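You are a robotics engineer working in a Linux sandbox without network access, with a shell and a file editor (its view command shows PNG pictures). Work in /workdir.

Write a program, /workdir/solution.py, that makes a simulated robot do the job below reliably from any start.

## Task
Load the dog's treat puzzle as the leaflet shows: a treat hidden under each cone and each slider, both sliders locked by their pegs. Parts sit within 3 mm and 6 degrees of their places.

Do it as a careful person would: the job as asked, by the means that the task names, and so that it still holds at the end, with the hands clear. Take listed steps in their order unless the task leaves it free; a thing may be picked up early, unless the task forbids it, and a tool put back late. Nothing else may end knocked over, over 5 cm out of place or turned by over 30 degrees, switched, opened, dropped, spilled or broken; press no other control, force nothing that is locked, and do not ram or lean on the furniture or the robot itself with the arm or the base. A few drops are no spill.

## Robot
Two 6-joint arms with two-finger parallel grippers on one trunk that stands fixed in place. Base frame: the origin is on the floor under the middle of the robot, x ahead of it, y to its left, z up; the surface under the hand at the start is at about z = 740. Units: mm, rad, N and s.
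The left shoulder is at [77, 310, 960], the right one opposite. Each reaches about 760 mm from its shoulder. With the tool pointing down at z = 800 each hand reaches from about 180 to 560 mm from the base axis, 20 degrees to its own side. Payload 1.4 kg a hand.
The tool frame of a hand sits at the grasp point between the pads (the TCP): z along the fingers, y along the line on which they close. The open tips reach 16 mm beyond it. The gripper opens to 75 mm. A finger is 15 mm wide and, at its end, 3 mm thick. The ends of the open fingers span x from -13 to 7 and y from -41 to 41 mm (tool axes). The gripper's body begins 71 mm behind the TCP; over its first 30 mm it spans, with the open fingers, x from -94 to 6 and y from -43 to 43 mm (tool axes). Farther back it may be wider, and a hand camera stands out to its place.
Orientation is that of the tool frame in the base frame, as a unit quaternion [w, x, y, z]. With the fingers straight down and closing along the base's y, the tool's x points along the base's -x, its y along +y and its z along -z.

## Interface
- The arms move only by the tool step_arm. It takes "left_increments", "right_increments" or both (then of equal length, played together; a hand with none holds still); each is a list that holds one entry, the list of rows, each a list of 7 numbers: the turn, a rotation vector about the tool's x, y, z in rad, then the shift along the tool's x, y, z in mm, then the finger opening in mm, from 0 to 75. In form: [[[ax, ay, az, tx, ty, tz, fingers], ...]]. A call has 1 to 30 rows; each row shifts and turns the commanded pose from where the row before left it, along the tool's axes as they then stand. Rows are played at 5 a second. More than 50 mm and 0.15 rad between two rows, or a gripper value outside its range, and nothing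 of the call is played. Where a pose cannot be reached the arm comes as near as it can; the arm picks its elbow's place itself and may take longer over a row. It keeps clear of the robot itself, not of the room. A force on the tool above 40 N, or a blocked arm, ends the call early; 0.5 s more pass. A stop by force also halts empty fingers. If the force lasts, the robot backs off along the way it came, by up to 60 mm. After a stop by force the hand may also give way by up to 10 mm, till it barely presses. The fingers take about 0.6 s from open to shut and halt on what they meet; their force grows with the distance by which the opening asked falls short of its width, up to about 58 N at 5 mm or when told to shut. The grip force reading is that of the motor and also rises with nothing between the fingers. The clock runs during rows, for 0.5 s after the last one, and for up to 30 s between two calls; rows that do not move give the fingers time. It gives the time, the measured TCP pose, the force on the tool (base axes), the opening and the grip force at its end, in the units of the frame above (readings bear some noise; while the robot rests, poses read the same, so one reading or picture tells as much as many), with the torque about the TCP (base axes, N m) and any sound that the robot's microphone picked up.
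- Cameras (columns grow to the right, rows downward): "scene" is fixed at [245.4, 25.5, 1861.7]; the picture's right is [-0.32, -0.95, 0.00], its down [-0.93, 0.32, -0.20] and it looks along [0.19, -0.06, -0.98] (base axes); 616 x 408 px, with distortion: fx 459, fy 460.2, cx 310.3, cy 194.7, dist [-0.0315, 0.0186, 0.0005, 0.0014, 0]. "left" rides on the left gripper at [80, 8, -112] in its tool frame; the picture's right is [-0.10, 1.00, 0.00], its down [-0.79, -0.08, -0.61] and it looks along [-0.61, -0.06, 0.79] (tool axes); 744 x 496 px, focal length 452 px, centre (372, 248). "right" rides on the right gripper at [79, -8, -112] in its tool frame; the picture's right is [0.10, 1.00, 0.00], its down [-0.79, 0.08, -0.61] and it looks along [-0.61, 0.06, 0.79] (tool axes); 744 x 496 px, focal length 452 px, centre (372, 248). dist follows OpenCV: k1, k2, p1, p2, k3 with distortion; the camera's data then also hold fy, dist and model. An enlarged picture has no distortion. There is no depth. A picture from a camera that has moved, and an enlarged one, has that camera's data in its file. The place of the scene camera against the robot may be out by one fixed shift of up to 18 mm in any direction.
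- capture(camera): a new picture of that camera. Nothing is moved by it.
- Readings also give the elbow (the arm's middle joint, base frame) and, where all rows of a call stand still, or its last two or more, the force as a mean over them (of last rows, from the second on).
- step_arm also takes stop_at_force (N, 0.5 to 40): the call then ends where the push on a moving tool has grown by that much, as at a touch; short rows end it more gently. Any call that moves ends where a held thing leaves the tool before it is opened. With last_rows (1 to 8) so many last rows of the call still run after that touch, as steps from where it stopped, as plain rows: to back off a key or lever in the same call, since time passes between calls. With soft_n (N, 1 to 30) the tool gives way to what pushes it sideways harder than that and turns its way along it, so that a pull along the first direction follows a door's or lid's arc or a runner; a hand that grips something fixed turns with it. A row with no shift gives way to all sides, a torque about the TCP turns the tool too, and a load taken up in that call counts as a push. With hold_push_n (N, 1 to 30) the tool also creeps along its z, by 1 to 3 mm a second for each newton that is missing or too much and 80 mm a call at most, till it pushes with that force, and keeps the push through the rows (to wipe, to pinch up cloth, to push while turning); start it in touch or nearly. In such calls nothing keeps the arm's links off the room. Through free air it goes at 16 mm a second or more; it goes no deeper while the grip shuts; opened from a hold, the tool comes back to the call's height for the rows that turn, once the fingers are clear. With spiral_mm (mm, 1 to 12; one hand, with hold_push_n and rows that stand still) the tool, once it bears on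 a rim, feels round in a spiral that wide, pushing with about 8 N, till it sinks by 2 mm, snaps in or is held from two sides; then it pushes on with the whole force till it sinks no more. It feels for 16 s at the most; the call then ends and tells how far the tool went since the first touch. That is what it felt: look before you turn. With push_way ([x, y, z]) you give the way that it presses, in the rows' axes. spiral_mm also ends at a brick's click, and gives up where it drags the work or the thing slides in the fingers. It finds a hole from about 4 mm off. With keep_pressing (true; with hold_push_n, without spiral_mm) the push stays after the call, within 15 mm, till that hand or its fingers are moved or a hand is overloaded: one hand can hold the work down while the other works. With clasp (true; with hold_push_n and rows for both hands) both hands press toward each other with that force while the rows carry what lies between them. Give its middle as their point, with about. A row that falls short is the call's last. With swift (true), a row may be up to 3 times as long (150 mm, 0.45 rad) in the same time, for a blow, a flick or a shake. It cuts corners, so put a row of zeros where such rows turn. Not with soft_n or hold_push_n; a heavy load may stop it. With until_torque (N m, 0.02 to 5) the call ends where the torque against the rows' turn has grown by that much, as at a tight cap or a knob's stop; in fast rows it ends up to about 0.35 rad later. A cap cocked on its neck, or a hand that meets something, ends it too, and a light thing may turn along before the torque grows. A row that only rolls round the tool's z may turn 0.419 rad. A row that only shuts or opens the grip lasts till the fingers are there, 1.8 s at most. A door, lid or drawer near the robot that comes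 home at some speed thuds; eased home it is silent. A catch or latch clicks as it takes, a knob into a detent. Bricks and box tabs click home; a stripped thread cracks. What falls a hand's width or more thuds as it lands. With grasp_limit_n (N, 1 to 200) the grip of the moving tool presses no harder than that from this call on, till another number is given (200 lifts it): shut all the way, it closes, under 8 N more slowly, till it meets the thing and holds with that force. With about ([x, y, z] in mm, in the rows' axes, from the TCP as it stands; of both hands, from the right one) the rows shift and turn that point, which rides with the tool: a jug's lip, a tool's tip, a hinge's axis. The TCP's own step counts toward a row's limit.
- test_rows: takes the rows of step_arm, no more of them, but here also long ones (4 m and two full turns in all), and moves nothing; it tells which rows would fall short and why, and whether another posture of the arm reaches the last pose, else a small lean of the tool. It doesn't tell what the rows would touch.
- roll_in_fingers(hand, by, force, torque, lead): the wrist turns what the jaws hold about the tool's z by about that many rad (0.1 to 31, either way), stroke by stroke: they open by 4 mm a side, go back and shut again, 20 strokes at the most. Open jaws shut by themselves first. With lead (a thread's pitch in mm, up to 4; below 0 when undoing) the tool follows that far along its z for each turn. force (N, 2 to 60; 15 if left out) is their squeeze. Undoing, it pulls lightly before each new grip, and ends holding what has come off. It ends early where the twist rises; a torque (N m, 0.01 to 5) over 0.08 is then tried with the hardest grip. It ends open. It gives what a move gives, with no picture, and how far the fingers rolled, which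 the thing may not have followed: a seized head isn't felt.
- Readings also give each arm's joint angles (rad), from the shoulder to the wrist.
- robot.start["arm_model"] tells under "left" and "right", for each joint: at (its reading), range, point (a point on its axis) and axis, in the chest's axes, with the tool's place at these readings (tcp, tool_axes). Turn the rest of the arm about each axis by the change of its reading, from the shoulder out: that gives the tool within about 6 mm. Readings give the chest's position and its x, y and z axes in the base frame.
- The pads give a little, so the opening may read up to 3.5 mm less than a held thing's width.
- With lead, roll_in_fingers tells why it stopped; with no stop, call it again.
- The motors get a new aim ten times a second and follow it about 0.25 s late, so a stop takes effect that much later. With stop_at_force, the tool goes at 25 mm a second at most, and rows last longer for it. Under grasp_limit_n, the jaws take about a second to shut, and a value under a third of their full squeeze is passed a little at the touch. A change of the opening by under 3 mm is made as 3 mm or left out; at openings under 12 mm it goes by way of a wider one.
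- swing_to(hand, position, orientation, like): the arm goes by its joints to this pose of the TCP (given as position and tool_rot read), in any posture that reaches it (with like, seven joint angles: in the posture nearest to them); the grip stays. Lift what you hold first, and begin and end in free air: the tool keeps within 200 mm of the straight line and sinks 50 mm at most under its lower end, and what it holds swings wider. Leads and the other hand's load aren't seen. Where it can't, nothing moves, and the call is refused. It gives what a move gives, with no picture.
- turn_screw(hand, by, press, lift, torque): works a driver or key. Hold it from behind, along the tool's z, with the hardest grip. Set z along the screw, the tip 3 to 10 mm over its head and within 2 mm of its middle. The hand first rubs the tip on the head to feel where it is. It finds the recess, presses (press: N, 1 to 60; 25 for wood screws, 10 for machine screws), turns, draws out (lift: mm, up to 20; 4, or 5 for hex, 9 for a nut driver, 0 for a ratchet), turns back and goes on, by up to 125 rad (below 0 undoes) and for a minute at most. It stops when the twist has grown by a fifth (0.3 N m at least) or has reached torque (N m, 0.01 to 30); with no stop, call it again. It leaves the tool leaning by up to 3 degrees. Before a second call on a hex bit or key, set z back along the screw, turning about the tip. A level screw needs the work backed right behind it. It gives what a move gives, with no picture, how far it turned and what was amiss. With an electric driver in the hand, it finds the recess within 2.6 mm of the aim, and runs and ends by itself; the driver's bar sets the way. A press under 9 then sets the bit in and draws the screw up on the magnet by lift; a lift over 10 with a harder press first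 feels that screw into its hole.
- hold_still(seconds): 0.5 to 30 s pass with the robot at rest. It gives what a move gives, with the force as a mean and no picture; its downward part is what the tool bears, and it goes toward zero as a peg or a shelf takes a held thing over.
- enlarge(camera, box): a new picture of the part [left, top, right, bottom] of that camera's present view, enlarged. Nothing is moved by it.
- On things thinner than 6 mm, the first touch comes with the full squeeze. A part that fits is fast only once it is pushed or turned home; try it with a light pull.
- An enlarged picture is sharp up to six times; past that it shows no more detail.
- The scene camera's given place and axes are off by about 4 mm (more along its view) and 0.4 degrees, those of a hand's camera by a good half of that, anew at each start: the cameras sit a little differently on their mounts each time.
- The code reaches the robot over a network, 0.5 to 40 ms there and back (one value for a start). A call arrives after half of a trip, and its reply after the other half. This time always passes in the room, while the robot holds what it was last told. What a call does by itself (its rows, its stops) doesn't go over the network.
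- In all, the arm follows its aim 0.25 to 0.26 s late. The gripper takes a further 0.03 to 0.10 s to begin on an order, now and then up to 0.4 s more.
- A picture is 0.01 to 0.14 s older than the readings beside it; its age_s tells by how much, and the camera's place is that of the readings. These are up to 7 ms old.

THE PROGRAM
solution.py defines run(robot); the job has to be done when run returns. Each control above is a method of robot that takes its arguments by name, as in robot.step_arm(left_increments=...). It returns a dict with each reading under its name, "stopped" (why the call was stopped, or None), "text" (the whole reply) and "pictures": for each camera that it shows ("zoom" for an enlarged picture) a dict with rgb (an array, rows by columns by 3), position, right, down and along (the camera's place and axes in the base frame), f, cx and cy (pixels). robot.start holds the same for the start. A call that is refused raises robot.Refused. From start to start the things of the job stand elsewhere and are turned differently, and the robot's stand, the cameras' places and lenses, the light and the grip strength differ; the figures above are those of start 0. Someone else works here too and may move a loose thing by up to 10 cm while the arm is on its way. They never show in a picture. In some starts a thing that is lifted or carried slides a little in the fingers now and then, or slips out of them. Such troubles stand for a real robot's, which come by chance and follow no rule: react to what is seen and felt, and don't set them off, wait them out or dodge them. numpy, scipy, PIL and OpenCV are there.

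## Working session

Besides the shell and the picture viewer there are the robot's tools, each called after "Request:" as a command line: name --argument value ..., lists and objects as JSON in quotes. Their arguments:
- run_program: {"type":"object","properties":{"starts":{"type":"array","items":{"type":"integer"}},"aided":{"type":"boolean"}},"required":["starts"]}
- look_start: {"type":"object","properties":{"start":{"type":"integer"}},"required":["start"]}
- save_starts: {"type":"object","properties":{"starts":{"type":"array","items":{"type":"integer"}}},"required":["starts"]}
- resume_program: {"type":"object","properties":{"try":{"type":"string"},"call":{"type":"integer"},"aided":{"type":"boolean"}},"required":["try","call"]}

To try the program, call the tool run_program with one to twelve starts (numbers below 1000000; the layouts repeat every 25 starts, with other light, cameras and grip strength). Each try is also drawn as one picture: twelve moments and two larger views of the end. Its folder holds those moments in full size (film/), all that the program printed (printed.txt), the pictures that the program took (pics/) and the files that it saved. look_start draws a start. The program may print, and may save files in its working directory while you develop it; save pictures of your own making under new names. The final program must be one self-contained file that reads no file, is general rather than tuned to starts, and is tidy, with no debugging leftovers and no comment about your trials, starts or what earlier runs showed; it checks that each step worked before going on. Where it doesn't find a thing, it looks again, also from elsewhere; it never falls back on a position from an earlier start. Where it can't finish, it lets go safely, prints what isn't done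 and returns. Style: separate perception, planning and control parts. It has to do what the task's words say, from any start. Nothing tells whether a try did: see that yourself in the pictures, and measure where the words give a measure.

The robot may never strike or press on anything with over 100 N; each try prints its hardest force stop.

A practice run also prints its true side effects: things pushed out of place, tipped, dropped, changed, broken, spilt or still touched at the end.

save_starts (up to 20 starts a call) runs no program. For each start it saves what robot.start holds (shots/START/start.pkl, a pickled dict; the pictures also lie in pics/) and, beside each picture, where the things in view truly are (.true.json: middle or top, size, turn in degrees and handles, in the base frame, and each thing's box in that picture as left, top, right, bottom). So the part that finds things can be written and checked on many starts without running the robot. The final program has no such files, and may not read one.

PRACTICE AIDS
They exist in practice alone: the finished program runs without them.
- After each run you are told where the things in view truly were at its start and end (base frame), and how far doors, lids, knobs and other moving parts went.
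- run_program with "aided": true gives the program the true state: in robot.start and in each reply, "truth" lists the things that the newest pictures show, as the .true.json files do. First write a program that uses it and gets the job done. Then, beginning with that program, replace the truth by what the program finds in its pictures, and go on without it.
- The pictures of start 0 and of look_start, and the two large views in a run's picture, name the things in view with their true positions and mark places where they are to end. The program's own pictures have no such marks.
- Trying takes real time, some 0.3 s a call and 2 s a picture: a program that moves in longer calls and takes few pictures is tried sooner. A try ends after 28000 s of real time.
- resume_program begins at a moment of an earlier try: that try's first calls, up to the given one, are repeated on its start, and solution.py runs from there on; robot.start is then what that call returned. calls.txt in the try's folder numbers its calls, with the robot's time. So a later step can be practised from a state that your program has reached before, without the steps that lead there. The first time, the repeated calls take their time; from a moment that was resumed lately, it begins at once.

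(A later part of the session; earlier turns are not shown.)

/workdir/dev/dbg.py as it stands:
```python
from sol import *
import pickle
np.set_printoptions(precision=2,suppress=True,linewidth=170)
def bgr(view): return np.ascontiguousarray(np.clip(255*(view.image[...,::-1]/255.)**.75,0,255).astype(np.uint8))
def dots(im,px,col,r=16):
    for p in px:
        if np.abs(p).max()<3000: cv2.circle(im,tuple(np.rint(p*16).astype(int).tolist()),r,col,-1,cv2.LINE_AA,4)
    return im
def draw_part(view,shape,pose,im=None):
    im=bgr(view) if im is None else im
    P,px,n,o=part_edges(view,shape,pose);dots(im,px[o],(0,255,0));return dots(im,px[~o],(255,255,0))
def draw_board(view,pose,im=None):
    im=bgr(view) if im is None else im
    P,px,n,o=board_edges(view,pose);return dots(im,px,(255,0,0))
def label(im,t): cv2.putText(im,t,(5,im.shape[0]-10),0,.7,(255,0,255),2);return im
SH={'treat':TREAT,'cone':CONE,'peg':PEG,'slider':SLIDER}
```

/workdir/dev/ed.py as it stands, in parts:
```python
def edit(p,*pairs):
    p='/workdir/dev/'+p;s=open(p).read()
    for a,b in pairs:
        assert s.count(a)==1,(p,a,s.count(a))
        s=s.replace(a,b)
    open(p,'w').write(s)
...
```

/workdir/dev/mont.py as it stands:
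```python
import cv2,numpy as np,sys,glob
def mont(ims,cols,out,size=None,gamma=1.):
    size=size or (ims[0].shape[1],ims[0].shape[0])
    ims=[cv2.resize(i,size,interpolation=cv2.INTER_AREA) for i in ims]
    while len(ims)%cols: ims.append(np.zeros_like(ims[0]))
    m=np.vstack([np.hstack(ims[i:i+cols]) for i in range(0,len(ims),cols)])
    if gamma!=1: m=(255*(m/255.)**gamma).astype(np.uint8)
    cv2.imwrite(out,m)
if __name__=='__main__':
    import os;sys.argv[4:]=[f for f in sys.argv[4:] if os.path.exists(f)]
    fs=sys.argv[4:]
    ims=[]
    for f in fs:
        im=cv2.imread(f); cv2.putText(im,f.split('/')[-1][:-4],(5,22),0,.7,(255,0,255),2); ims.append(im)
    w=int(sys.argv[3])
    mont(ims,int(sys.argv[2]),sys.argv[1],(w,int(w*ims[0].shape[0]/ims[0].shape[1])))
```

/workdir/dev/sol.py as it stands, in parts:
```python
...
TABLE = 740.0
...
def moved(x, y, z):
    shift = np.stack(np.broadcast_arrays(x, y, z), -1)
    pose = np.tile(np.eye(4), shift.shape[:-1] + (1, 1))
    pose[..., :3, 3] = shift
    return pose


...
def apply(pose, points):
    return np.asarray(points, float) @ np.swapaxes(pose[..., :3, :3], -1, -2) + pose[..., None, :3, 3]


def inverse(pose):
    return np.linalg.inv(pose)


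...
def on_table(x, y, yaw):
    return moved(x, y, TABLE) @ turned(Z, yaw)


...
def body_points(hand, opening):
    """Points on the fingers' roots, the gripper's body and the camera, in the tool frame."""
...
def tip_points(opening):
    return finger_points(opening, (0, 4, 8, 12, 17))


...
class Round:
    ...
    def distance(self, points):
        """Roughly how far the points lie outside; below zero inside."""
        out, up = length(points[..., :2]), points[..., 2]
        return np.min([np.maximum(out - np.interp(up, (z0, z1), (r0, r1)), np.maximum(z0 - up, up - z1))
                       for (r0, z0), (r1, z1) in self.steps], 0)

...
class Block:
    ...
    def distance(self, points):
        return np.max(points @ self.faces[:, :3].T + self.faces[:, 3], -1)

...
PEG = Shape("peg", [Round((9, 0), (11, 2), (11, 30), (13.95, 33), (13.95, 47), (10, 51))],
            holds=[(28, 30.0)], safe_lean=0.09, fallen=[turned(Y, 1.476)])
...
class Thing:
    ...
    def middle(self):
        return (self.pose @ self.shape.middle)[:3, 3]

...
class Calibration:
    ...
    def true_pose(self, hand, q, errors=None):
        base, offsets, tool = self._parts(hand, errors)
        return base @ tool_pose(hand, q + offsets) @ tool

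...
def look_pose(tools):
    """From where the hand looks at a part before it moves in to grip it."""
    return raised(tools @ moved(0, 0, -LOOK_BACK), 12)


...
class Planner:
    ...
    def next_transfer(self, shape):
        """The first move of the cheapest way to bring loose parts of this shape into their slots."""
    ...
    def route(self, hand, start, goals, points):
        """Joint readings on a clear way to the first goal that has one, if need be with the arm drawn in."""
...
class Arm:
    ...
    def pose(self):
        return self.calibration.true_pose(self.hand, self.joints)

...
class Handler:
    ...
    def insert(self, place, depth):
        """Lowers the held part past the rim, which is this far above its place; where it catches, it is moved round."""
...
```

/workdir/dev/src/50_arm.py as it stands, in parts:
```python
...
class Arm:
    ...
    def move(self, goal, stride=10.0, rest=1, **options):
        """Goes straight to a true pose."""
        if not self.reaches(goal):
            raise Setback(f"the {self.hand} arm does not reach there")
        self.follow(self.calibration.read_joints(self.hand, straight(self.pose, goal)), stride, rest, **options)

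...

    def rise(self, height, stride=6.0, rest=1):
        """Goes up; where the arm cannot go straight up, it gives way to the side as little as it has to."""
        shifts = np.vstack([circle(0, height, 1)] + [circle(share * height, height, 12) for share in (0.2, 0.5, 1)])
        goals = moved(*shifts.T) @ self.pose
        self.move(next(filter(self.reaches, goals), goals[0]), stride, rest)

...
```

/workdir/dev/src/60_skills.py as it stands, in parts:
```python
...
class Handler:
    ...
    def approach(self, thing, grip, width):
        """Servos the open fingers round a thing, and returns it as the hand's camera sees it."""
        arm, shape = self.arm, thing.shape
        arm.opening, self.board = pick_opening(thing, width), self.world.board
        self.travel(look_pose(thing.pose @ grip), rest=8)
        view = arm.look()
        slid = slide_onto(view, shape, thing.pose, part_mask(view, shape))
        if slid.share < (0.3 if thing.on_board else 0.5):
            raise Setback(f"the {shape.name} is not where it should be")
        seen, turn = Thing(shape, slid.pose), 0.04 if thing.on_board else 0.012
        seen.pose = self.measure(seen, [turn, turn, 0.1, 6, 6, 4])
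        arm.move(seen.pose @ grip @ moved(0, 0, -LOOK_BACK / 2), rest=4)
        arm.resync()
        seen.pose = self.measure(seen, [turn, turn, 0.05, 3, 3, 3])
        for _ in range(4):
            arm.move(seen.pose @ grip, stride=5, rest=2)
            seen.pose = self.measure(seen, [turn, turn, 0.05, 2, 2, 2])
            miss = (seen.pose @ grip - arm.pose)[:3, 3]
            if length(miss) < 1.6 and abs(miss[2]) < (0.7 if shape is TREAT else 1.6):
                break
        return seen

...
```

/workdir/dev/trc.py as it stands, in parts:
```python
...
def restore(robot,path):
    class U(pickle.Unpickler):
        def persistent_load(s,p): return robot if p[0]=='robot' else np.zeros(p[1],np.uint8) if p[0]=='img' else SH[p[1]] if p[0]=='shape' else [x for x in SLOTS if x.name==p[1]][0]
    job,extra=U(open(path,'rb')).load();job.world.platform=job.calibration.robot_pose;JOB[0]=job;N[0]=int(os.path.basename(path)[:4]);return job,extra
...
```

Request:
run_program --starts '[12,19,44,194]'

```text
start 12: the program ran to its end; ended at 1254 s after 919 calls; force stops 0; side effects: none; picture: runs/058_start12/film.png
truly, at the start (base frame, mm): puzzle board middle [504.0, -181.0, 756.0], turned 162.0 degrees; round dog treat middle [426.0, 129.0, 746.0], turned 75.0 degrees; round dog treat middle [417.0, 202.0, 746.0], turned 32.0 degrees; round dog treat middle [587.0, 305.0, 746.0], turned -118.0 degrees; round dog treat middle [495.0, -380.0, 746.0], turned -135.0 degrees; round dog treat middle [280.0, -322.0, 746.0], turned 164.0 degrees; puzzle cone middle [561.0, 17.0, 764.0], turned -68.0 degrees; puzzle cone middle [495.0, 106.0, 764.0], turned -65.0 degrees; puzzle cone middle [491.0, -488.0, 764.0], turned -69.0 degrees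; puzzle slider middle [711.0, 88.0, 756.0], turned -65.0 degrees; locking peg middle [607.0, 122.0, 765.0], turned -25.0 degrees; puzzle slider middle [661.0, -394.0, 756.0], turned -171.0 degrees; locking peg middle [569.0, -428.0, 765.0], turned 6.0 degrees
truly, at the end (base frame, mm): puzzle board middle [504.0, -181.0, 756.0], turned 162.0 degrees; puzzle cone middle [609.0, -163.0, 786.0], turned -97.0 degrees; puzzle cone middle [429.0, -104.0, 786.0], turned -24.0 degrees; puzzle cone middle [519.0, -133.0, 786.0], turned -97.0 degrees; puzzle slider middle [443.0, -213.0, 778.0], turned 162.0 degrees; locking peg middle [403.0, -201.0, 773.0], turned -63.0 degrees; puzzle slider middle [533.0, -244.0, 778.0], turned 162.0 degrees; locking peg middle [573.0, -257.0, 773.0], turned 37.0 degrees
Looking again: the treat under cone 3 is still off the middle of its well.
Looking again: the left arm does not reach there.
Looking again: the left arm does not reach there.
Looking again: the left arm does not reach there.
The puzzle is loaded.

start 19: the program ran to its end; ended at 1067 s after 742 calls; force stops 0; side effects: none; picture: runs/058_start19/film.png
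truly, at the start (base frame, mm): puzzle board middle [439.0, -213.0, 756.0], turned -174.0 degrees; round dog treat middle [377.0, 14.0, 746.0], turned -103.0 degrees; round dog treat middle [446.0, 60.0, 746.0], turned -112.0 degrees; round dog treat middle [373.0, 88.0, 746.0], turned -44.0 degrees; round dog treat middle [446.0, -441.0, 746.0], turned -53.0 degrees; round dog treat middle [520.0, -545.0, 746.0], turned -139.0 degrees; puzzle cone middle [536.0, -24.0, 764.0], turned -118.0 degrees; puzzle cone middle [533.0, 141.0, 764.0], turned -86.0 degrees; puzzle cone middle [626.0, -581.0, 764.0], turned -146.0 degrees; puzzle slider middle [640.0, -6.0, 756.0], turned -17.0 degrees; locking peg middle [785.0, 97.0, 765.0], turned 70.0 degrees; puzzle slider middle [631.0, -417.0, 756.0], turned 111.0 degrees; locking peg middle [552.0, -425.0, 765.0], turned 179.0 degrees
truly, at the end (base frame, mm): puzzle board middle [439.0, -213.0, 756.0], turned -174.0 degrees; round dog treat middle [434.0, -163.0, 754.0], turned -99.0 degrees; puzzle cone middle [529.0, -153.0, 786.0], turned -83.0 degrees; puzzle cone middle [339.0, -172.0, 786.0], turned -70.0 degrees; puzzle cone middle [433.0, -163.0, 786.0], turned -31.0 degrees; puzzle slider middle [396.0, -267.0, 778.0], turned -174.0 degrees; locking peg middle [355.0, -271.0, 773.0], turned 153.0 degrees; puzzle slider middle [491.0, -258.0, 778.0], turned -174.0 degrees; locking peg middle [533.0, -254.0, 773.0], turned -136.0 degrees
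Looking again: the peg is not where it should be.
The puzzle is loaded.

start 44: the program ran to its end; ended at 901 s after 673 calls; force stops 0; side effects: none; picture: runs/058_start44/film.png
truly, at the start (base frame, mm): puzzle board middle [439.0, -213.0, 756.0], turned -174.0 degrees; round dog treat middle [377.0, 14.0, 746.0], turned -103.0 degrees; round dog treat middle [446.0, 60.0, 746.0], turned -112.0 degrees; round dog treat middle [373.0, 88.0, 746.0], turned -44.0 degrees; round dog treat middle [446.0, -441.0, 746.0], turned -53.0 degrees; round dog treat middle [520.0, -545.0, 746.0], turned -139.0 degrees; puzzle cone middle [536.0, -24.0, 764.0], turned -118.0 degrees; puzzle cone middle [533.0, 141.0, 764.0], turned -86.0 degrees; puzzle cone middle [626.0, -581.0, 764.0], turned -146.0 degrees; puzzle slider middle [640.0, -6.0, 756.0], turned -17.0 degrees; locking peg middle [785.0, 97.0, 765.0], turned 70.0 degrees; puzzle slider middle [631.0, -417.0, 756.0], turned 111.0 degrees; locking peg middle [552.0, -425.0, 765.0], turned 179.0 degrees
truly, at the end (base frame, mm): puzzle board middle [439.0, -213.0, 756.0], turned -174.0 degrees; puzzle cone middle [434.0, -163.0, 786.0], turned 157.0 degrees; puzzle cone middle [339.0, -172.0, 786.0], turned -150.0 degrees; puzzle cone middle [528.0, -153.0, 786.0], turned -171.0 degrees; puzzle slider middle [396.0, -268.0, 778.0], turned -174.0 degrees; locking peg middle [354.0, -271.0, 773.0], turned 105.0 degrees; puzzle slider middle [491.0, -258.0, 778.0], turned -175.0 degrees; locking peg middle [534.0, -253.0, 773.0], turned -120.0 degrees
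The puzzle is loaded.

start 194: the program ran to its end; ended at 937 s after 642 calls; force stops 0; side effects: none; picture: runs/058_start194/film.png
truly, at the start (base frame, mm): puzzle board middle [439.0, -213.0, 756.0], turned -174.0 degrees; round dog treat middle [377.0, 14.0, 746.0], turned -103.0 degrees; round dog treat middle [446.0, 60.0, 746.0], turned -112.0 degrees; round dog treat middle [373.0, 88.0, 746.0], turned -44.0 degrees; round dog treat middle [446.0, -441.0, 746.0], turned -53.0 degrees; round dog treat middle [520.0, -545.0, 746.0], turned -139.0 degrees; puzzle cone middle [536.0, -24.0, 764.0], turned -118.0 degrees; puzzle cone middle [533.0, 141.0, 764.0], turned -86.0 degrees; puzzle cone middle [626.0, -581.0, 764.0], turned -146.0 degrees; puzzle slider middle [640.0, -6.0, 756.0], turned -17.0 degrees; locking peg middle [785.0, 97.0, 765.0], turned 70.0 degrees; puzzle slider middle [631.0, -417.0, 756.0], turned 111.0 degrees; locking peg middle [552.0, -425.0, 765.0], turned 179.0 degrees; flower block middle [415.0, 765.0, 749.0], turned -90.0 degrees
truly, at the end (base frame, mm): puzzle board middle [439.0, -213.0, 756.0], turned -174.0 degrees; puzzle cone middle [433.0, -162.0, 786.0], turned 157.0 degrees; puzzle cone middle [340.0, -171.0, 786.0], turned -146.0 degrees; puzzle cone middle [528.0, -153.0, 786.0], turned -171.0 degrees; puzzle slider middle [396.0, -267.0, 778.0], turned -174.0 degrees; locking peg middle [354.0, -271.0, 773.0], turned 103.0 degrees; puzzle slider middle [491.0, -257.0, 778.0], turned -174.0 degrees; locking peg middle [533.0, -253.0, 773.0], turned -116.0 degrees; flower block middle [415.0, 765.0, 749.0], turned -90.0 degrees
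Looking again: the slider has shifted in the fingers.
Looking again: the slider has shifted in the fingers.
The puzzle is loaded.
```

```bash
cd /workdir/runs; grep -h "TRANSFER\|SETBACK\|RIGHTING\|STROKING\|RETRIEVAL" 058_start12/log.txt | cut -c1-200; echo; grep -B22 -m1 "does not reach" 058_start12/log.txt | cut -c1-190; echo; grep -B14 -A6 "SETBACK" 058_start19/log.txt | cut -c1-260
```

```text
[51] TRANSFER ('right', 'treat', array([ 493.56, -380.64,  740.  ]), 'tilt', 10, 'treat under cone 2', np.float64(0.18))
[101] TRANSFER ('right', 'treat', array([420.55, 128.35, 740.  ]), 'tilt', 25, 'treat under slider 1', np.float64(0.32))
[156] TRANSFER ('left', 'treat', array([582.69, 306.06, 740.  ]), 'tilt', 25, 'treat under cone 3', np.float64(0.41))
[208] STROKING treat under cone 3 right 17 -80.0
[306] SETBACK the treat under cone 3 is still off the middle of its well
[317] STROKING treat under cone 3 right 17 140.0
[375] TRANSFER ('right', 'treat', array([ 277.91, -321.58,  740.  ]), 'tilt', -5, 'treat under slider 2', np.float64(0.74))
[423] TRANSFER ('right', 'treat', array([411.93, 201.69, 740.  ]), 'tilt', 35, 'treat under cone 1', np.float64(0.81))
[478] STROKING treat under cone 1 right 31 -170.0
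[533] TRANSFER ('right', 'slider', array([ 659.07, -396.34,  740.  ]), 'tilt', 35, 'slider 1', np.float64(0.34))
[584] TRANSFER ('left', 'slider', array([711.01,  85.22, 740.  ]), 'tilt', 57, None, np.float64(4.12))
[593] SETBACK the left arm does not reach there
[608] TRANSFER ('left', 'slider', array([705.65,  88.43, 740.  ]), 'tilt', 56, None, np.float64(3.76))
[615] SETBACK the left arm does not reach there
[629] TRANSFER ('left', 'slider', array([704.88,  87.87, 740.  ]), 'tilt', 56, None, np.float64(4.47))
[636] SETBACK the left arm does not reach there
[650] TRANSFER ('left', 'slider', array([705.43,  87.93, 740.  ]), 'tilt', 56, None, np.float64(4.95))
[681] TRANSFER ('right', 'slider', array([275.2 , -52.98, 740.  ]), 'tilt', 10, 'slider 2', np.float64(0.04))
[730] TRANSFER ('right', 'peg', array([ 566.39, -429.45,  740.  ]), 'tilt', 20, 'peg behind slider 1', np.float64(0.52))
[768] TRANSFER ('left', 'peg', array([608.23, 121.95, 740.  ]), 'tilt', 40, 'peg behind slider 2', np.float64(1.25))
[812] TRANSFER ('right', 'cone', array([ 488.11, -489.39,  740.  ]), 'tilt', 15, 'cone 2', np.float64(0.02))
[849] TRANSFER ('left', 'cone', array([495.34, 105.63, 740.  ]), 'tilt', 30, 'cone 3', np.float64(0.19))
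[883] TRANSFER ('right', 'cone', array([561.4 ,  14.52, 740.  ]), 'tilt', 30, 'cone 1', np.float64(0.24))

[571]  fit board 154/183 [ 0.04  0.07  0.22 -0.48  0.88  0.33]
[572]   step r n=3 t=720  F=[-1.5 -0.2 -0.6] w=21.4 g=6.0 lag [ 0.4 -0.8 -0.2] q [ 13.  37. 102.  12.  25.  47.]
[572] RELEASE
[573]   step r n=3 t=721  F=[0.4 0.6 0.4] w=32.3 g=0.1 lag [ 0.4 -0.9 -0.2] q [ 13.  37. 102.  12.  26.  47.]
[574]   step r n=8 t=723  F=[ 1.  -0.2 -0.4] w=32.3 g=0.1 lag [-0.35 -0.29 -1.33] q [ 13.  34. 101.  17.  25.  47.]
[575]   step r n=8 t=726  F=[-1.1 -0.3 -0.7] w=32.3 g=0.0 lag [-0.33 -0.68 -0.73] q [13. 30. 98. 23. 26. 47.]
[576]   step r n=29 t=732  F=[-0.4 -0.9  1.1] w=32.3 g=0.1 lag [ 1.1  -2.14 -1.41] q [-89. -11. 117.  62.   1.   1.]
[584]  seated scene slider 156/162 score 148 cov 0.98 [-47.41  50.31  22.  ] 0.3
[584]  seated scene treat 163/176 score 163 cov 1.00 [47.57 50.02  8.3 ] 0.0
[584]  seated scene treat 164/176 score 158 cov 1.00 [-96.68 -49.52   8.3 ] 0.0
[584]  seated scene treat 160/176 score 160 cov 1.00 [ -1.17 -49.64   8.3 ] 0.0
[584]  seated scene treat 168/176 score 167 cov 1.00 [ 94.32 -50.53   8.3 ] 0.0
[584] SURVEY board [ 502.05 -183.2 ] 161.5 [('s', 711, 85), ('p', 566, -429), ('p', 608, 122), ('c', 488, -489), ('c', 561, 15), ('c', 495, 106)] placed t[-1.2  0.4] t[ 1.7 -0.5] t[-0.7 -0.5
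[584] TRANSFER ('left', 'slider', array([711.01,  85.22, 740.  ]), 'tilt', 57, None, np.float64(4.12))
[584] PICK
[586]   step l n=1 t=747  F=[-0.7  0.5  0.3] w=41.9 g=0.0 lag [-0.13 -1.21  2.93] q [-22.  64.  63.   0. -17. -10.]
[587]  slide [ 0.16 -0.97 -2.79] 0.87
[588]  fit slider 188/253 [0.67 0.58 6.61 0.62 0.63 0.09] at [711.79  84.87 737.3 ]
[589]   step l n=14 t=751  F=[-0.8  0.8  0.9] w=41.9 g=0.1 lag [-1.11 -0.8   0.89] q [-23.  75.  47.   8. -23. -14.]
[590]  fit slider 232/252 [ 0.13 -0.14 -0.17  0.64 -0.59  0.44] at [712.43  84.28 737.74]
[592]   step l n=3 t=758  F=[ 4.1 -1.6 -0.8] w=41.9 g=0.0 lag [-2.13  0.61 -3.75] q [-22.  86.  29.  16. -23. -14.]
[593]  fit slider 98/223 [ 0.3   0.58 -1.22 -0.03  0.07  0.27] at [712.4   84.35 738.01]
[593] SETBACK the left arm does not reach there

[509]   step l n=8 t=740  F=[ 0.6 -1.5 -0.7] w=38.1 g=0.0 lag [ 0.44 -0.23 -2.06] q [-59.  34. 106.  27. -45. -74.]
[510]   step l n=8 t=742  F=[-0.2 -0.3 -0.7] w=38.1 g=0.1 lag [ 0.06 -0.13 -2.78] q [-59.  30. 103.  34. -45. -74.]
[511]   step l n=16 t=746  F=[-0.9  0.4 -1.5] w=38.1 g=0.0 lag [-0.96  0.7   0.79] q [  0. -12. 118.  63.   0.  -0.]
[519]  seated scene slider 161/162 score 155 cov 0.96 [-47.48  50.19  22.  ] 0.1
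[519]  seated scene peg 133/139 score 129 cov 0.82 [-89.55  50.33   8.3 ] 0.0
[519]  seated scene slider 182/197 score 175 cov 0.98 [47.75 50.32 22.  ] -0.1
[519]  seated scene treat 148/161 score 148 cov 1.00 [-94.69 -48.8    8.3 ] -0.0
[519]  seated scene treat 162/169 score 159 cov 1.00 [  0.34 -49.99   8.3 ] -0.0
[519]  seated scene treat 166/176 score 163 cov 1.00 [ 95.36 -50.5    8.3 ] 0.0
[519] SURVEY board [ 444.57 -221.56] -174.6 [('p', 361, -3), ('c', 633, -591), ('c', 543, -32), ('c', 540, 132)] placed t[-0.8  0. ] t[-0.5  2. ] t[0.3 0. ] t[0.3 1.2] t[ 0.4 -0.5] s[0.5 0.2] s[-0.3  0.3] p[0.5 0.3]
[519] TRANSFER ('right', 'peg', array([361.26,  -2.58, 740.  ]), 'tilt', 5, 'peg behind slider 2', np.float64(0.44))
[519] PICK
[521]   step r n=13 t=763  F=[-0.7 -1.   0.2] w=48.0 g=0.0 lag [ 0.68 -0.05  0.21] q [45. 39. 83. 51.  3. 44.]
[522]  slide [ 18.25 -20.18  14.96] 0.0
[522] SETBACK the peg is not where it should be
[524]   step r n=6 t=771  F=[-0.2 -1.2  1. ] w=48.0 g=0.1 lag [-1.2  -0.34 -2.21] q [-90. -12. 118.  62.  -0.  -0.]
[532]  seated scene slider 160/162 score 155 cov 0.96 [-47.49  50.19  22.  ] 0.0
[532]  seated scene peg 131/139 score 127 cov 0.82 [-89.53  50.33   8.3 ] 0.0
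[532]  seated scene slider 183/196 score 175 cov 0.98 [47.75 50.31 22.  ] -0.2
[532]  seated scene treat 146/161 score 146 cov 1.00 [-94.69 -48.77   8.3 ] -0.0
[532]  seated scene treat 160/169 score 159 cov 1.00 [  0.35 -49.99   8.31] 0.0
```

```bash
cd /workdir/runs; awk '/^\[(58[4-9]|59[0-9]|6[0-6][0-9])\]/' 058_start12/log.txt | grep -v "seated\|SURVEY\|fit board" | cut -c1-170; echo; grep "SURVEY" 058_start19/log.txt | sed -n '14,17p' | cut -c1-200; echo; awk '/^\[(20[0-9]|2[1-9][0-9]|3[0-7][0-9])\]/' 058_start12/log.txt | grep "seated hand\|DRAG\|tip \|STROK" | cut -c1-120
```

```text
[584] TRANSFER ('left', 'slider', array([711.01,  85.22, 740.  ]), 'tilt', 57, None, np.float64(4.12))
[584] PICK
[586]   step l n=1 t=747  F=[-0.7  0.5  0.3] w=41.9 g=0.0 lag [-0.13 -1.21  2.93] q [-22.  64.  63.   0. -17. -10.]
[587]  slide [ 0.16 -0.97 -2.79] 0.87
[588]  fit slider 188/253 [0.67 0.58 6.61 0.62 0.63 0.09] at [711.79  84.87 737.3 ]
[589]   step l n=14 t=751  F=[-0.8  0.8  0.9] w=41.9 g=0.1 lag [-1.11 -0.8   0.89] q [-23.  75.  47.   8. -23. -14.]
[590]  fit slider 232/252 [ 0.13 -0.14 -0.17  0.64 -0.59  0.44] at [712.43  84.28 737.74]
[592]   step l n=3 t=758  F=[ 4.1 -1.6 -0.8] w=41.9 g=0.0 lag [-2.13  0.61 -3.75] q [-22.  86.  29.  16. -23. -14.]
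[593]  fit slider 98/223 [ 0.3   0.58 -1.22 -0.03  0.07  0.27] at [712.4   84.35 738.01]
[593] SETBACK the left arm does not reach there
[594]   step l n=9 t=761  F=[ 0.5 -0.3 -1. ] w=41.9 g=0.1 lag [-0.41 -0.01 -1.38] q [-23.  81.  30.  19. -23. -14.]
[597]   step l n=3 t=776  F=[ 0.6 -0.4 -1.2] w=41.9 g=0.1 lag [ 1.64  0.7  -0.91] q [  0. -11. 117.  63.  -0.   0.]
[606]   step l n=20 t=788  F=[-1.9  1.3 -1.6] w=74.9 g=0.0 lag [-1.41 -0.43  0.94] q [-16.  40.  70.  48. -13. -26.]
[608]  fit slider 173/262 [ 1.02  0.99 -5.6   3.34 -1.75 -2.33] at [702.55  89.33 737.67]
[608] EXAMINED left slider [705.65  88.43 756.5 ] axis [0. 0. 1.] True
[608] TRANSFER ('left', 'slider', array([705.65,  88.43, 740.  ]), 'tilt', 56, None, np.float64(3.76))
[608] PICK
[609]   step l n=21 t=795  F=[-1.5 -0.1  0.7] w=42.2 g=0.0 lag [-0.81 -0.02  0.07] q [-13.  64.  62.   3.  19.  14.]
[610]  slide [ 2.08  2.5  -1.33] 0.84
[611]  fit slider 218/251 [ 0.53  0.22 -0.25  5.27 -4.53 -1.37] at [712.99  86.4  737.3 ]
[612]   step l n=13 t=798  F=[-2.4  0.8  0.2] w=42.2 g=0.1 lag [ 1.32 -0.03  0.54] q [-13.  75.  46.   8.  18.  14.]
[613]  fit slider 219/250 [-0.07 -0.1   0.48 -0.38 -3.53  0.46] at [712.62  82.87 737.76]
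[614]   step l n=23 t=804  F=[-1.   0.4 -0.2] w=42.2 g=0.1 lag [-0.53  0.44 -1.28] q [-14.  83.  32.  14.  17.  13.]
[615]  fit slider 207/224 [-0.   -0.14  0.04  3.81 -1.24  0.08] at [716.43  81.63 737.84]
[615] SETBACK the left arm does not reach there
[616]   step l n=8 t=806  F=[ 3.7 -0.6  0.1] w=42.2 g=0.0 lag [ 0.27 -0.44 -0.48] q [-14.  79.  32.  17.  17.  13.]
[618]   step l n=24 t=818  F=[ 0.5 -0.5 -0.4] w=42.2 g=0.1 lag [ 0.34 -1.   -2.91] q [ -0. -12. 118.  62.   0.  -0.]
[627]   step l n=20 t=830  F=[-1.   0.8 -0.7] w=74.9 g=0.0 lag [-1.41 -0.83  0.64] q [-16.  40.  70.  48. -14. -26.]
[629]  fit slider 172/262 [ 1.07  1.12 -5.55  3.99 -1.68 -2.57] at [701.69  88.81 737.43]
[629] EXAMINED left slider [704.88  87.87 756.5 ] axis [0. 0. 1.] True
[629] TRANSFER ('left', 'slider', array([704.88,  87.87, 740.  ]), 'tilt', 56, None, np.float64(4.47))
[629] PICK
[630]   step l n=21 t=837  F=[-1.3 -0.1  1.2] w=41.9 g=0.1 lag [-0.67  0.4  -0.13] q [-13.  64.  63.   2.  18.  14.]
[631]  slide [ 2.55  3.14 -1.24] 0.84
[632]  fit slider 215/251 [ 0.57  0.27 -0.19  5.45 -4.44 -1.36] at [712.89  86.57 737.4 ]
[633]   step l n=13 t=840  F=[-1.7  1.   0.9] w=41.9 g=0.1 lag [1.   0.73 0.61] q [-13.  75.  47.   8.  18.  14.]
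[634]  fit slider 217/249 [-0.11 -0.    0.42 -0.41 -3.66  0.19] at [712.47  82.91 737.59]
[635]   step l n=25 t=846  F=[ 1.9 -1.   0.5] w=41.9 g=0.0 lag [0.15 0.9  0.16] q [-14.  84.  31.  15.  18.  14.]
[636]  fit slider 206/224 [-0.04 -0.19  0.08  4.02 -1.05  0.16] at [716.49  81.86 737.75]
[636] SETBACK the left arm does not reach there
[637]   step l n=8 t=848  F=[-0.8 -0.4  0.6] w=41.9 g=0.1 lag [ 0.37  0.36 -2.08] q [-14.  80.  30.  19.  18.  14.]
[639]   step l n=22 t=860  F=[-0.2 -0.9 -0.2] w=41.9 g=0.0 lag [ 0.24  1.6  -1.21] q [  0. -11. 118.  63.   0.   0.]
[648]   step l n=20 t=872  F=[-1.5 -0.2  0.1] w=74.9 g=0.1 lag [-0.41 -0.03  0.64] q [-15.  40.  70.  48. -13. -26.]
[650]  fit slider 172/262 [ 0.99  1.05 -5.63  3.47 -1.54 -2.39] at [702.3   88.86 737.61]
[650] EXAMINED left slider [705.43  87.93 756.5 ] axis [0. 0. 1.] True
[650] TRANSFER ('left', 'slider', array([705.43,  87.93, 740.  ]), 'tilt', 56, None, np.float64(4.95))
[650] PICK
[651]   step l n=18 t=878  F=[0.1 1.1 0.1] w=42.2 g=0.1 lag [0.7  0.26 0.62] q [-21.  63.  65.   0. -13.  -8.]
[652]  slide [-0.32 -2.95 -1.82] 0.57
[653]  fit slider 153/251 [ 0.68  0.07  1.72  5.61 -0.   -0.8 ] at [710.73  84.97 737.38]
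[654]   step l n=11 t=882  F=[-2.4  1.1  0.5] w=42.2 g=0.1 lag [ 1.07 -0.24  0.49] q [-21.  73.  51.   5. -15.  -8.]
[655]  fit slider 210/249 [ 0.02  0.12 -0.83  1.3  -0.37  0.28] at [712.03  84.6  737.67]
[656]   step l n=17 t=886  F=[-2.1 -0.4  0.1] w=42.2 g=0.1 lag [-0.52  0.44 -0.25] q [-21.  81.  37.  11. -14.  -7.]
[657]  fit slider 164/224 [0.05 0.16 0.79 3.23 1.27 0.36] at [715.25  85.87 738.03]
[658]   step l n=14 t=890  F=[-0.2  0.4  0.4] w=42.2 g=0.1 lag [-0.36 -0.08 -0.86] q [-21.  83.  33.  13. -14.  -8.]
[659]  fit slider 195/224 [-0.07 -0.17 -0.73  0.88 -0.25 -0.17] at [716.14  85.63 737.86]
[660]   step l n=3 t=893 {'grasp_limit_n': 20} F=[-4.6  2.4  1.4] w=21.1 g=15.6 lag [-0.36  0.32 -2.76] q [-20.  84.  31.  14. -14.  -8.]
[661]   step l n=7 t=895  F=[ 2.9 -1.2  0.1] w=21.1 g=16.2 lag [-1.05  0.86 -4.79] q [-20.  82.  29.  18. -14.  -8.]
[662]  fit slider 135/194 [ 0.03 -0.07  0.7   0.91 -0.13  0.06] at [715.72  86.86 757.84]
[663]  SEARCH slider 134/195 [ 0.06  0.09  0.04  1.42 -0.17  0.01]
[664]  fit slider 134/194 [ 0.03 -0.16  0.66 -0.45  0.04  0.03] at [715.79  86.86 757.83]
[664]   held [17.64 -0.07 22.6 ] ax [-0.82 -0.   -0.57] on board [-117.03 -323.87   17.84] axis [-1.26  0.68] yaw -45.2
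[664] SET_DOWN
[667]   step l n=8 t=913  F=[-1.3  1.   1.4] w=21.1 g=16.1 lag [-2.58  1.62 -1.33] q [-45.  31. 116.  11.  41.  57.]
[668]  fit slider 164/195 [ 0.26 -0.06 -0.96  0.07 -0.04 -0.01] at [269.03 -54.4  768.32]
[668]   held [17.64  0.01 22.61] ax [-0.83 -0.   -0.56] on board [261.83 -48.28  28.32] axis [0.38 9.19] yaw -152.2
[669]   step l n=12 t=917  F=[-0.6  0.3  1.6] w=21.1 g=16.5 lag [0.97 0.99 0.02] q [-45.  36. 117.   6.  42.  56.]
[669] RELEASE

[465] SURVEY board [ 444.56 -221.54] -174.6 [('p', 793, 87), ('c', 632, -590), ('c', 543, -32), ('c', 540, 132)] placed t[-0.8  0. ] t[-0.5  2. ] t[ 0.3 -0. ] t[0.3 1.2] t[ 0.4 -0.5] s[0.5 0.2] s[-0.3
[494] SURVEY board [ 444.57 -221.55] -174.6 [('p', 692, 123), ('c', 632, -590), ('c', 543, -32), ('c', 540, 132)] placed t[-0.8  0. ] t[-0.5  2. ] t[0.3 0. ] t[0.3 1.2] t[ 0.3 -0.5] s[0.5 0.2] s[-0.2 
[519] SURVEY board [ 444.57 -221.56] -174.6 [('p', 361, -3), ('c', 633, -591), ('c', 543, -32), ('c', 540, 132)] placed t[-0.8  0. ] t[-0.5  2. ] t[0.3 0. ] t[0.3 1.2] t[ 0.4 -0.5] s[0.5 0.2] s[-0.3  
[532] SURVEY board [ 444.56 -221.55] -174.6 [('p/85', 293, 0), ('c', 633, -591), ('c', 543, -32), ('c', 540, 132)] placed t[-0.8  0. ] t[-0.5  2. ] t[0.3 0. ] t[0.3 1.2] t[ 0.4 -0.5] s[0.5 0.2] s[-0.3

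[208] STROKING treat under cone 3 right 17 -80.0
[213]   tip [ 88.89 -54.79  27.56]
[214] DRAG [ 95.74 -49.59  20.3 ]
[215]   tip [ 87.56 -54.79  20.23]
[217]   tip [ 87.84 -54.44  20.17]
[219]   tip [ 91.16 -51.57  20.1 ]
[221]   tip [ 95.01 -48.67  20.23]
[223]   tip [ 95.91 -48.43  20.32]
[225]   tip [ 97.04 -48.09  20.34]
[227]   tip [ 97.66 -47.81  20.39]
[230]   tip [ 97.69 -47.71  24.3 ]
[231]  seated hand treat 69/88 score 64 cov 0.87 [ 97.65 -47.15   8.28] 0.0
[233]   tip [ 99.21 -46.09  22.77]
[234] DRAG [ 96.07 -48.85  20.3 ]
[235]   tip [ 99.08 -45.73  20.29]
[237]   tip [ 98.26 -46.53  20.24]
[239]   tip [ 96.05 -48.68  20.29]
[242]   tip [ 95.33 -48.54  26.16]
[243]  seated hand treat 86/105 score 81 cov 0.85 [ 96.38 -48.42   8.27] 0.0
[245]   tip [ 97.66 -44.58  24.36]
[246] DRAG [ 94.6  -50.46  20.3 ]
[247]   tip [ 97.26 -46.84  20.53]
[249]   tip [ 95.15 -49.82  20.41]
[252]   tip [ 94.92 -50.06  27.55]
[253]  seated hand treat 106/123 score 100 cov 0.94 [ 96.18 -48.67   8.27] 0.0
[255]   tip [101.57 -43.99  25.22]
[256] DRAG [ 91.53 -53.9   20.3 ]
[257]   tip [100.56 -44.98  20.34]
[259]   tip [ 96.92 -48.06  20.02]
[261]   tip [ 89.2  -55.87  20.29]
[263]   tip [ 89.15 -55.96  20.11]
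[265]   tip [ 89.16 -56.    20.08]
[267]   tip [ 89.72 -55.35  20.2 ]
[269]   tip [ 90.08 -54.96  20.26]
[272]   tip [ 91.63 -53.24  27.01]
[273]  seated hand treat 113/135 score 105 cov 0.94 [ 92.71 -51.79   8.28] -0.0
[275]   tip [ 89.29 -55.13  26.9 ]
[276] DRAG [ 96.17 -49.08  20.3 ]
[277]   tip [ 88.25 -55.21  19.99]
[279]   tip [ 90.85 -52.4   20.28]
[281]   tip [ 94.86 -48.2   20.33]
[283]   tip [ 95.17 -48.11  20.29]
[285]   tip [ 96.25 -47.87  20.43]
[287]   tip [ 97.2  -47.86  20.31]
[289]   tip [ 97.41 -48.05  20.22]
[292]   tip [ 96.27 -47.85  26.14]
[293]  seated hand treat 78/94 score 71 cov 0.83 [ 97.79 -47.23   8.28] 0.0
[295]   tip [ 98.43 -45.35  24.61]
[296] DRAG [ 95.99 -49.02  20.3 ]
[297]   tip [ 99.26 -45.65  20.5 ]
[299]   tip [ 97.41 -47.54  20.93]
[301]   tip [ 95.96 -49.01  20.44]
[304]   tip [ 96.95 -48.03  27.16]
[305]  seated hand treat 90/109 score 83 cov 0.85 [ 97.06 -48.03   8.27] 0.0
[317] STROKING treat under cone 3 right 17 140.0
[322]   tip [ 98.34 -45.76  26.63]
[323] DRAG [ 94.5  -50.45  20.3 ]
[324]   tip [ 99.7  -45.9   20.56]
[326]   tip [ 97.91 -47.9   19.99]
[328]   tip [ 95.82 -50.28  20.25]
[330]   tip [ 92.69 -53.66  20.69]
[332]   tip [ 91.73 -54.14  20.01]
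[334]   tip [ 91.72 -53.96  19.96]
[336]   tip [ 93.04 -51.61  20.05]
[339]   tip [ 94.35 -50.33  24.75]
[340]  seated hand treat 97/111 score 88 cov 0.92 [ 96.46 -48.42   8.26] 0.0
[342]   tip [102.34 -41.87  23.48]
[343] DRAG [ 91.71 -53.56  20.3 ]
[344]   tip [101.45 -43.56  20.64]
[346]   tip [ 94.39 -52.01  20.1 ]
[348]   tip [ 91.46 -55.17  20.21]
[350]   tip [ 91.41 -55.25  20.04]
[352]   tip [ 91.4  -55.24  20.08]
[354]   tip [ 91.4  -55.23  20.13]
[356]   tip [ 91.34 -55.15  20.03]
[359]   tip [ 92.04 -56.62  25.64]
[360]  seated hand treat 96/112 score 90 cov 0.93 [ 94.57 -50.77   8.27] -0.0
```

```bash
cd /workdir/dev; cat > /tmp/t15.py <<'E'
import sys,os; sys.path.insert(0,'/workdir/dev'); os.chdir('/tmp')
from trc import *
run='/workdir/runs/058_start19'
print(sorted(os.listdir(run+'/state'))[-22:])
job,_=restore(None,run+'/state/0511_step.pkl')
w=job.world;peg=min((t for t in w.loose if t.shape is PEG),key=lambda t:t.middle[0]);print(peg.middle)
peg.pose=on_table(361.26,-2.58,0)
t=job.planner.next_transfer(PEG);arm=job.handlers[t.hand].arm;print(t.hand)
pts=np.vstack([body_points(t.hand,48),tip_points(48)])
path=job.planner.route(t.hand,arm.pose,[look_pose(t.thing.pose@t.grip)],pts)
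poses=job.calibration.true_pose(t.hand,path);P=apply(poses,pts)
print('least gap to peg',PEG.distance(apply(inverse(peg.pose),P.reshape(-1,3))).min(),'lowest point',P[...,2].min()-TABLE)
E
python3 /tmp/t15.py; cd ../runs/058_start19; ls d | grep "^05[0-3]" | grep jpg | tr '\n' ' '; ls pics | grep png | sed -n '1,3p'; awk '/^\[(50[5-9]|51[01]|52[0-4])\]/' log.txt | cut -c1-170; grep -n "^5[12][0-9] " calls.txt | cut -d: -f2 | tr '\n' ';'
```

```text
['0365_place.pkl', '0395_placed.pkl', '0395_step.pkl', '0421_place.pkl', '0454_placed.pkl', '0454_step.pkl', '0484_step.pkl', '0509_step.pkl', '0522_step.pkl', '0553_step.pkl', '0575_place.pkl', '0590_placed.pkl', '0590_step.pkl', '0613_place.pkl', '0643_placed.pkl', '0643_step.pkl', '0669_place.pkl', '0684_placed.pkl', '0684_step.pkl', '0710_place.pkl', '0732_placed.pkl', '0732_step.pkl']
0501_peg.jpg 0504_peg.jpg 0506_peg.jpg 0515_scene.jpg 0519_scene.jpg 0522_look.jpg 0528_scene.jpg 0532_scene.jpg 0535_peg.jpg 0539_look.jpg 000_left.png
000_right.png
000_scene.png
[505]   step l n=22 t=733  F=[-0.3  0.7 -0.2] w=26.9 g=20.5 lag [ 0.55  0.71 -1.8 ] q [-59.  34. 106.  26. -44. -73.]
[506]  fit peg 146/168 [ 0.05  0.01 -0.05  0.05  0.02 -0.04] at [356.72  -0.35 763.99]
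[506]   held [30.47  0.08 32.05] ax [-0.78  0.   -0.63] on board [  66.67 -228.48   23.99] axis [-5.12 -0.87] yaw -145.8
[507]   step l n=12 t=736  F=[-1.7  1.5  3.5] w=26.9 g=20.3 lag [0.69 0.78 2.63] q [-59.  37. 107.  23. -45. -74.]
[507] RELEASE
[508]   step l n=3 t=738  F=[ 0.4 -0.1 -0.1] w=38.1 g=0.1 lag [0.49 0.48 2.83] q [-59.  37. 107.  23. -45. -74.]
[509]   step l n=8 t=740  F=[ 0.6 -1.5 -0.7] w=38.1 g=0.0 lag [ 0.44 -0.23 -2.06] q [-59.  34. 106.  27. -45. -74.]
[510]   step l n=8 t=742  F=[-0.2 -0.3 -0.7] w=38.1 g=0.1 lag [ 0.06 -0.13 -2.78] q [-59.  30. 103.  34. -45. -74.]
[511]   step l n=16 t=746  F=[-0.9  0.4 -1.5] w=38.1 g=0.0 lag [-0.96  0.7   0.79] q [  0. -12. 118.  63.   0.  -0.]
[521]   step r n=13 t=763  F=[-0.7 -1.   0.2] w=48.0 g=0.0 lag [ 0.68 -0.05  0.21] q [45. 39. 83. 51.  3. 44.]
[522]  slide [ 18.25 -20.18  14.96] 0.0
[522] SETBACK the peg is not where it should be
[524]   step r n=6 t=771  F=[-0.2 -1.2  1. ] w=48.0 g=0.1 lag [-1.2  -0.34 -2.21] q [-90. -12. 118.  62.  -0.  -0.]
510 742.0 s step_arm;511 745.7 s step_arm;512 745.8 s enlarge;513 745.8 s enlarge;514 745.9 s enlarge;515 745.9 s enlarge;516 747.7 s enlarge;517 747.7 s enlarge;518 747.8 s enlarge;519 747.8 s enlarge;520 759.8 s step_arm;521 763.0 s step_arm;522 763.0 s capture;523 769.6 s step_arm;524 771.4 s step_arm;525 771.4 s enlarge;526 771.5 s enlarge;527 771.5 s enlarge;528 771.6 s enlarge;529 773.2 s enlarge;Traceback (most recent call last):
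  File "/tmp/t15.py", line 5, in <module>
    job,_=restore(None,run+'/state/0511_step.pkl')
          ~~~~~~~^^^^^^^^^^^^^^^^^^^^^^^^^^^^^^^^^
  File "/workdir/dev/trc.py", line 110, in restore
    job,extra=U(open(path,'rb')).load();job.world.platform=job.calibration.robot_pose;JOB[0]=job;N[0]=int(os.path.basename(path)[:4]);return job,extra
                ~~~~^^^^^^^^^^^
FileNotFoundError: [Errno 2] No such file or directory: '/workdir/runs/058_start19/state/0511_step.pkl'
```

```bash
cd /workdir/dev; sed -i 's/0511_step/0522_step/' /tmp/t15.py; cat > /tmp/t15.py <<'E'
import sys,os; sys.path.insert(0,'/workdir/dev'); os.chdir('/tmp')
from trc import *
run='/workdir/runs/058_start19'
job,_=restore(None,run+'/state/0522_step.pkl')
w=job.world;peg=[t for t in w.loose if t.shape is PEG][0];print(peg.middle)
early,_=restore(None,run+'/state/0509_step.pkl')
start=early.handlers['right'].arm.pose;goal=job.handlers['right'].arm.pose
pts=np.vstack([body_points('right',48),tip_points(48)])
path=job.planner.route('right',start,[goal],pts)
poses=job.calibration.true_pose('right',path);P=apply(poses,pts)
print('least gap to peg',PEG.distance(apply(inverse(peg.pose),P.reshape(-1,3))).min(),'lowest point',P[...,2].min()-TABLE)
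E
python3 /tmp/t15.py; cd ../runs/058_start19/d; python3 /workdir/dev/mont.py /tmp/m.png 3 520 0515_scene.jpg 0522_look.jpg 0528_scene.jpg
```

```text
[361.26  -2.58 765.5 ]
least gap to peg 30.95666316828556 lowest point 81.95666316828556
```

View /tmp/m.png

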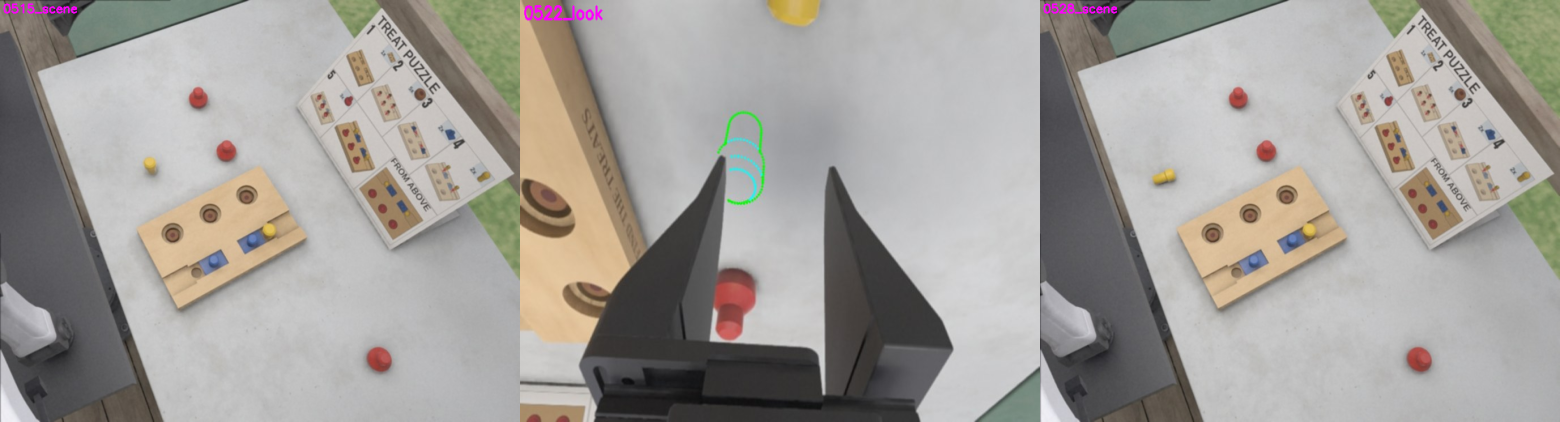

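```bash
cd /workdir/dev; cat > p1.py <<'E'
from ed import *
edit('src/50_arm.py',
('''    def rise(self, height''','''    def within_reach(self, goal):
        """The goal, or a pose a few millimetres short of it along the fingers if the arm reaches no farther."""
        return next(filter(self.reaches, goal @ moved(0, 0, -np.arange(5))), goal)

    def rise(self, height'''))
edit('src/60_skills.py',
('''            arm.move(seen.pose @ grip, stride=5, rest=2)
''','''            arm.move(arm.within_reach(seen.pose @ grip), stride=5, rest=2)
'''),
('''            miss = (seen.pose @ grip - arm.pose)[:3, 3]
''','''            miss = (arm.within_reach(seen.pose @ grip) - arm.pose)[:3, 3]
'''))
E
python3 p1.py; python3 build.py e2; python3 lint.py
```

```text
used once: ['run']
unused in edges {'_eye'}
2455 lines; over 120: 0 max 120
```

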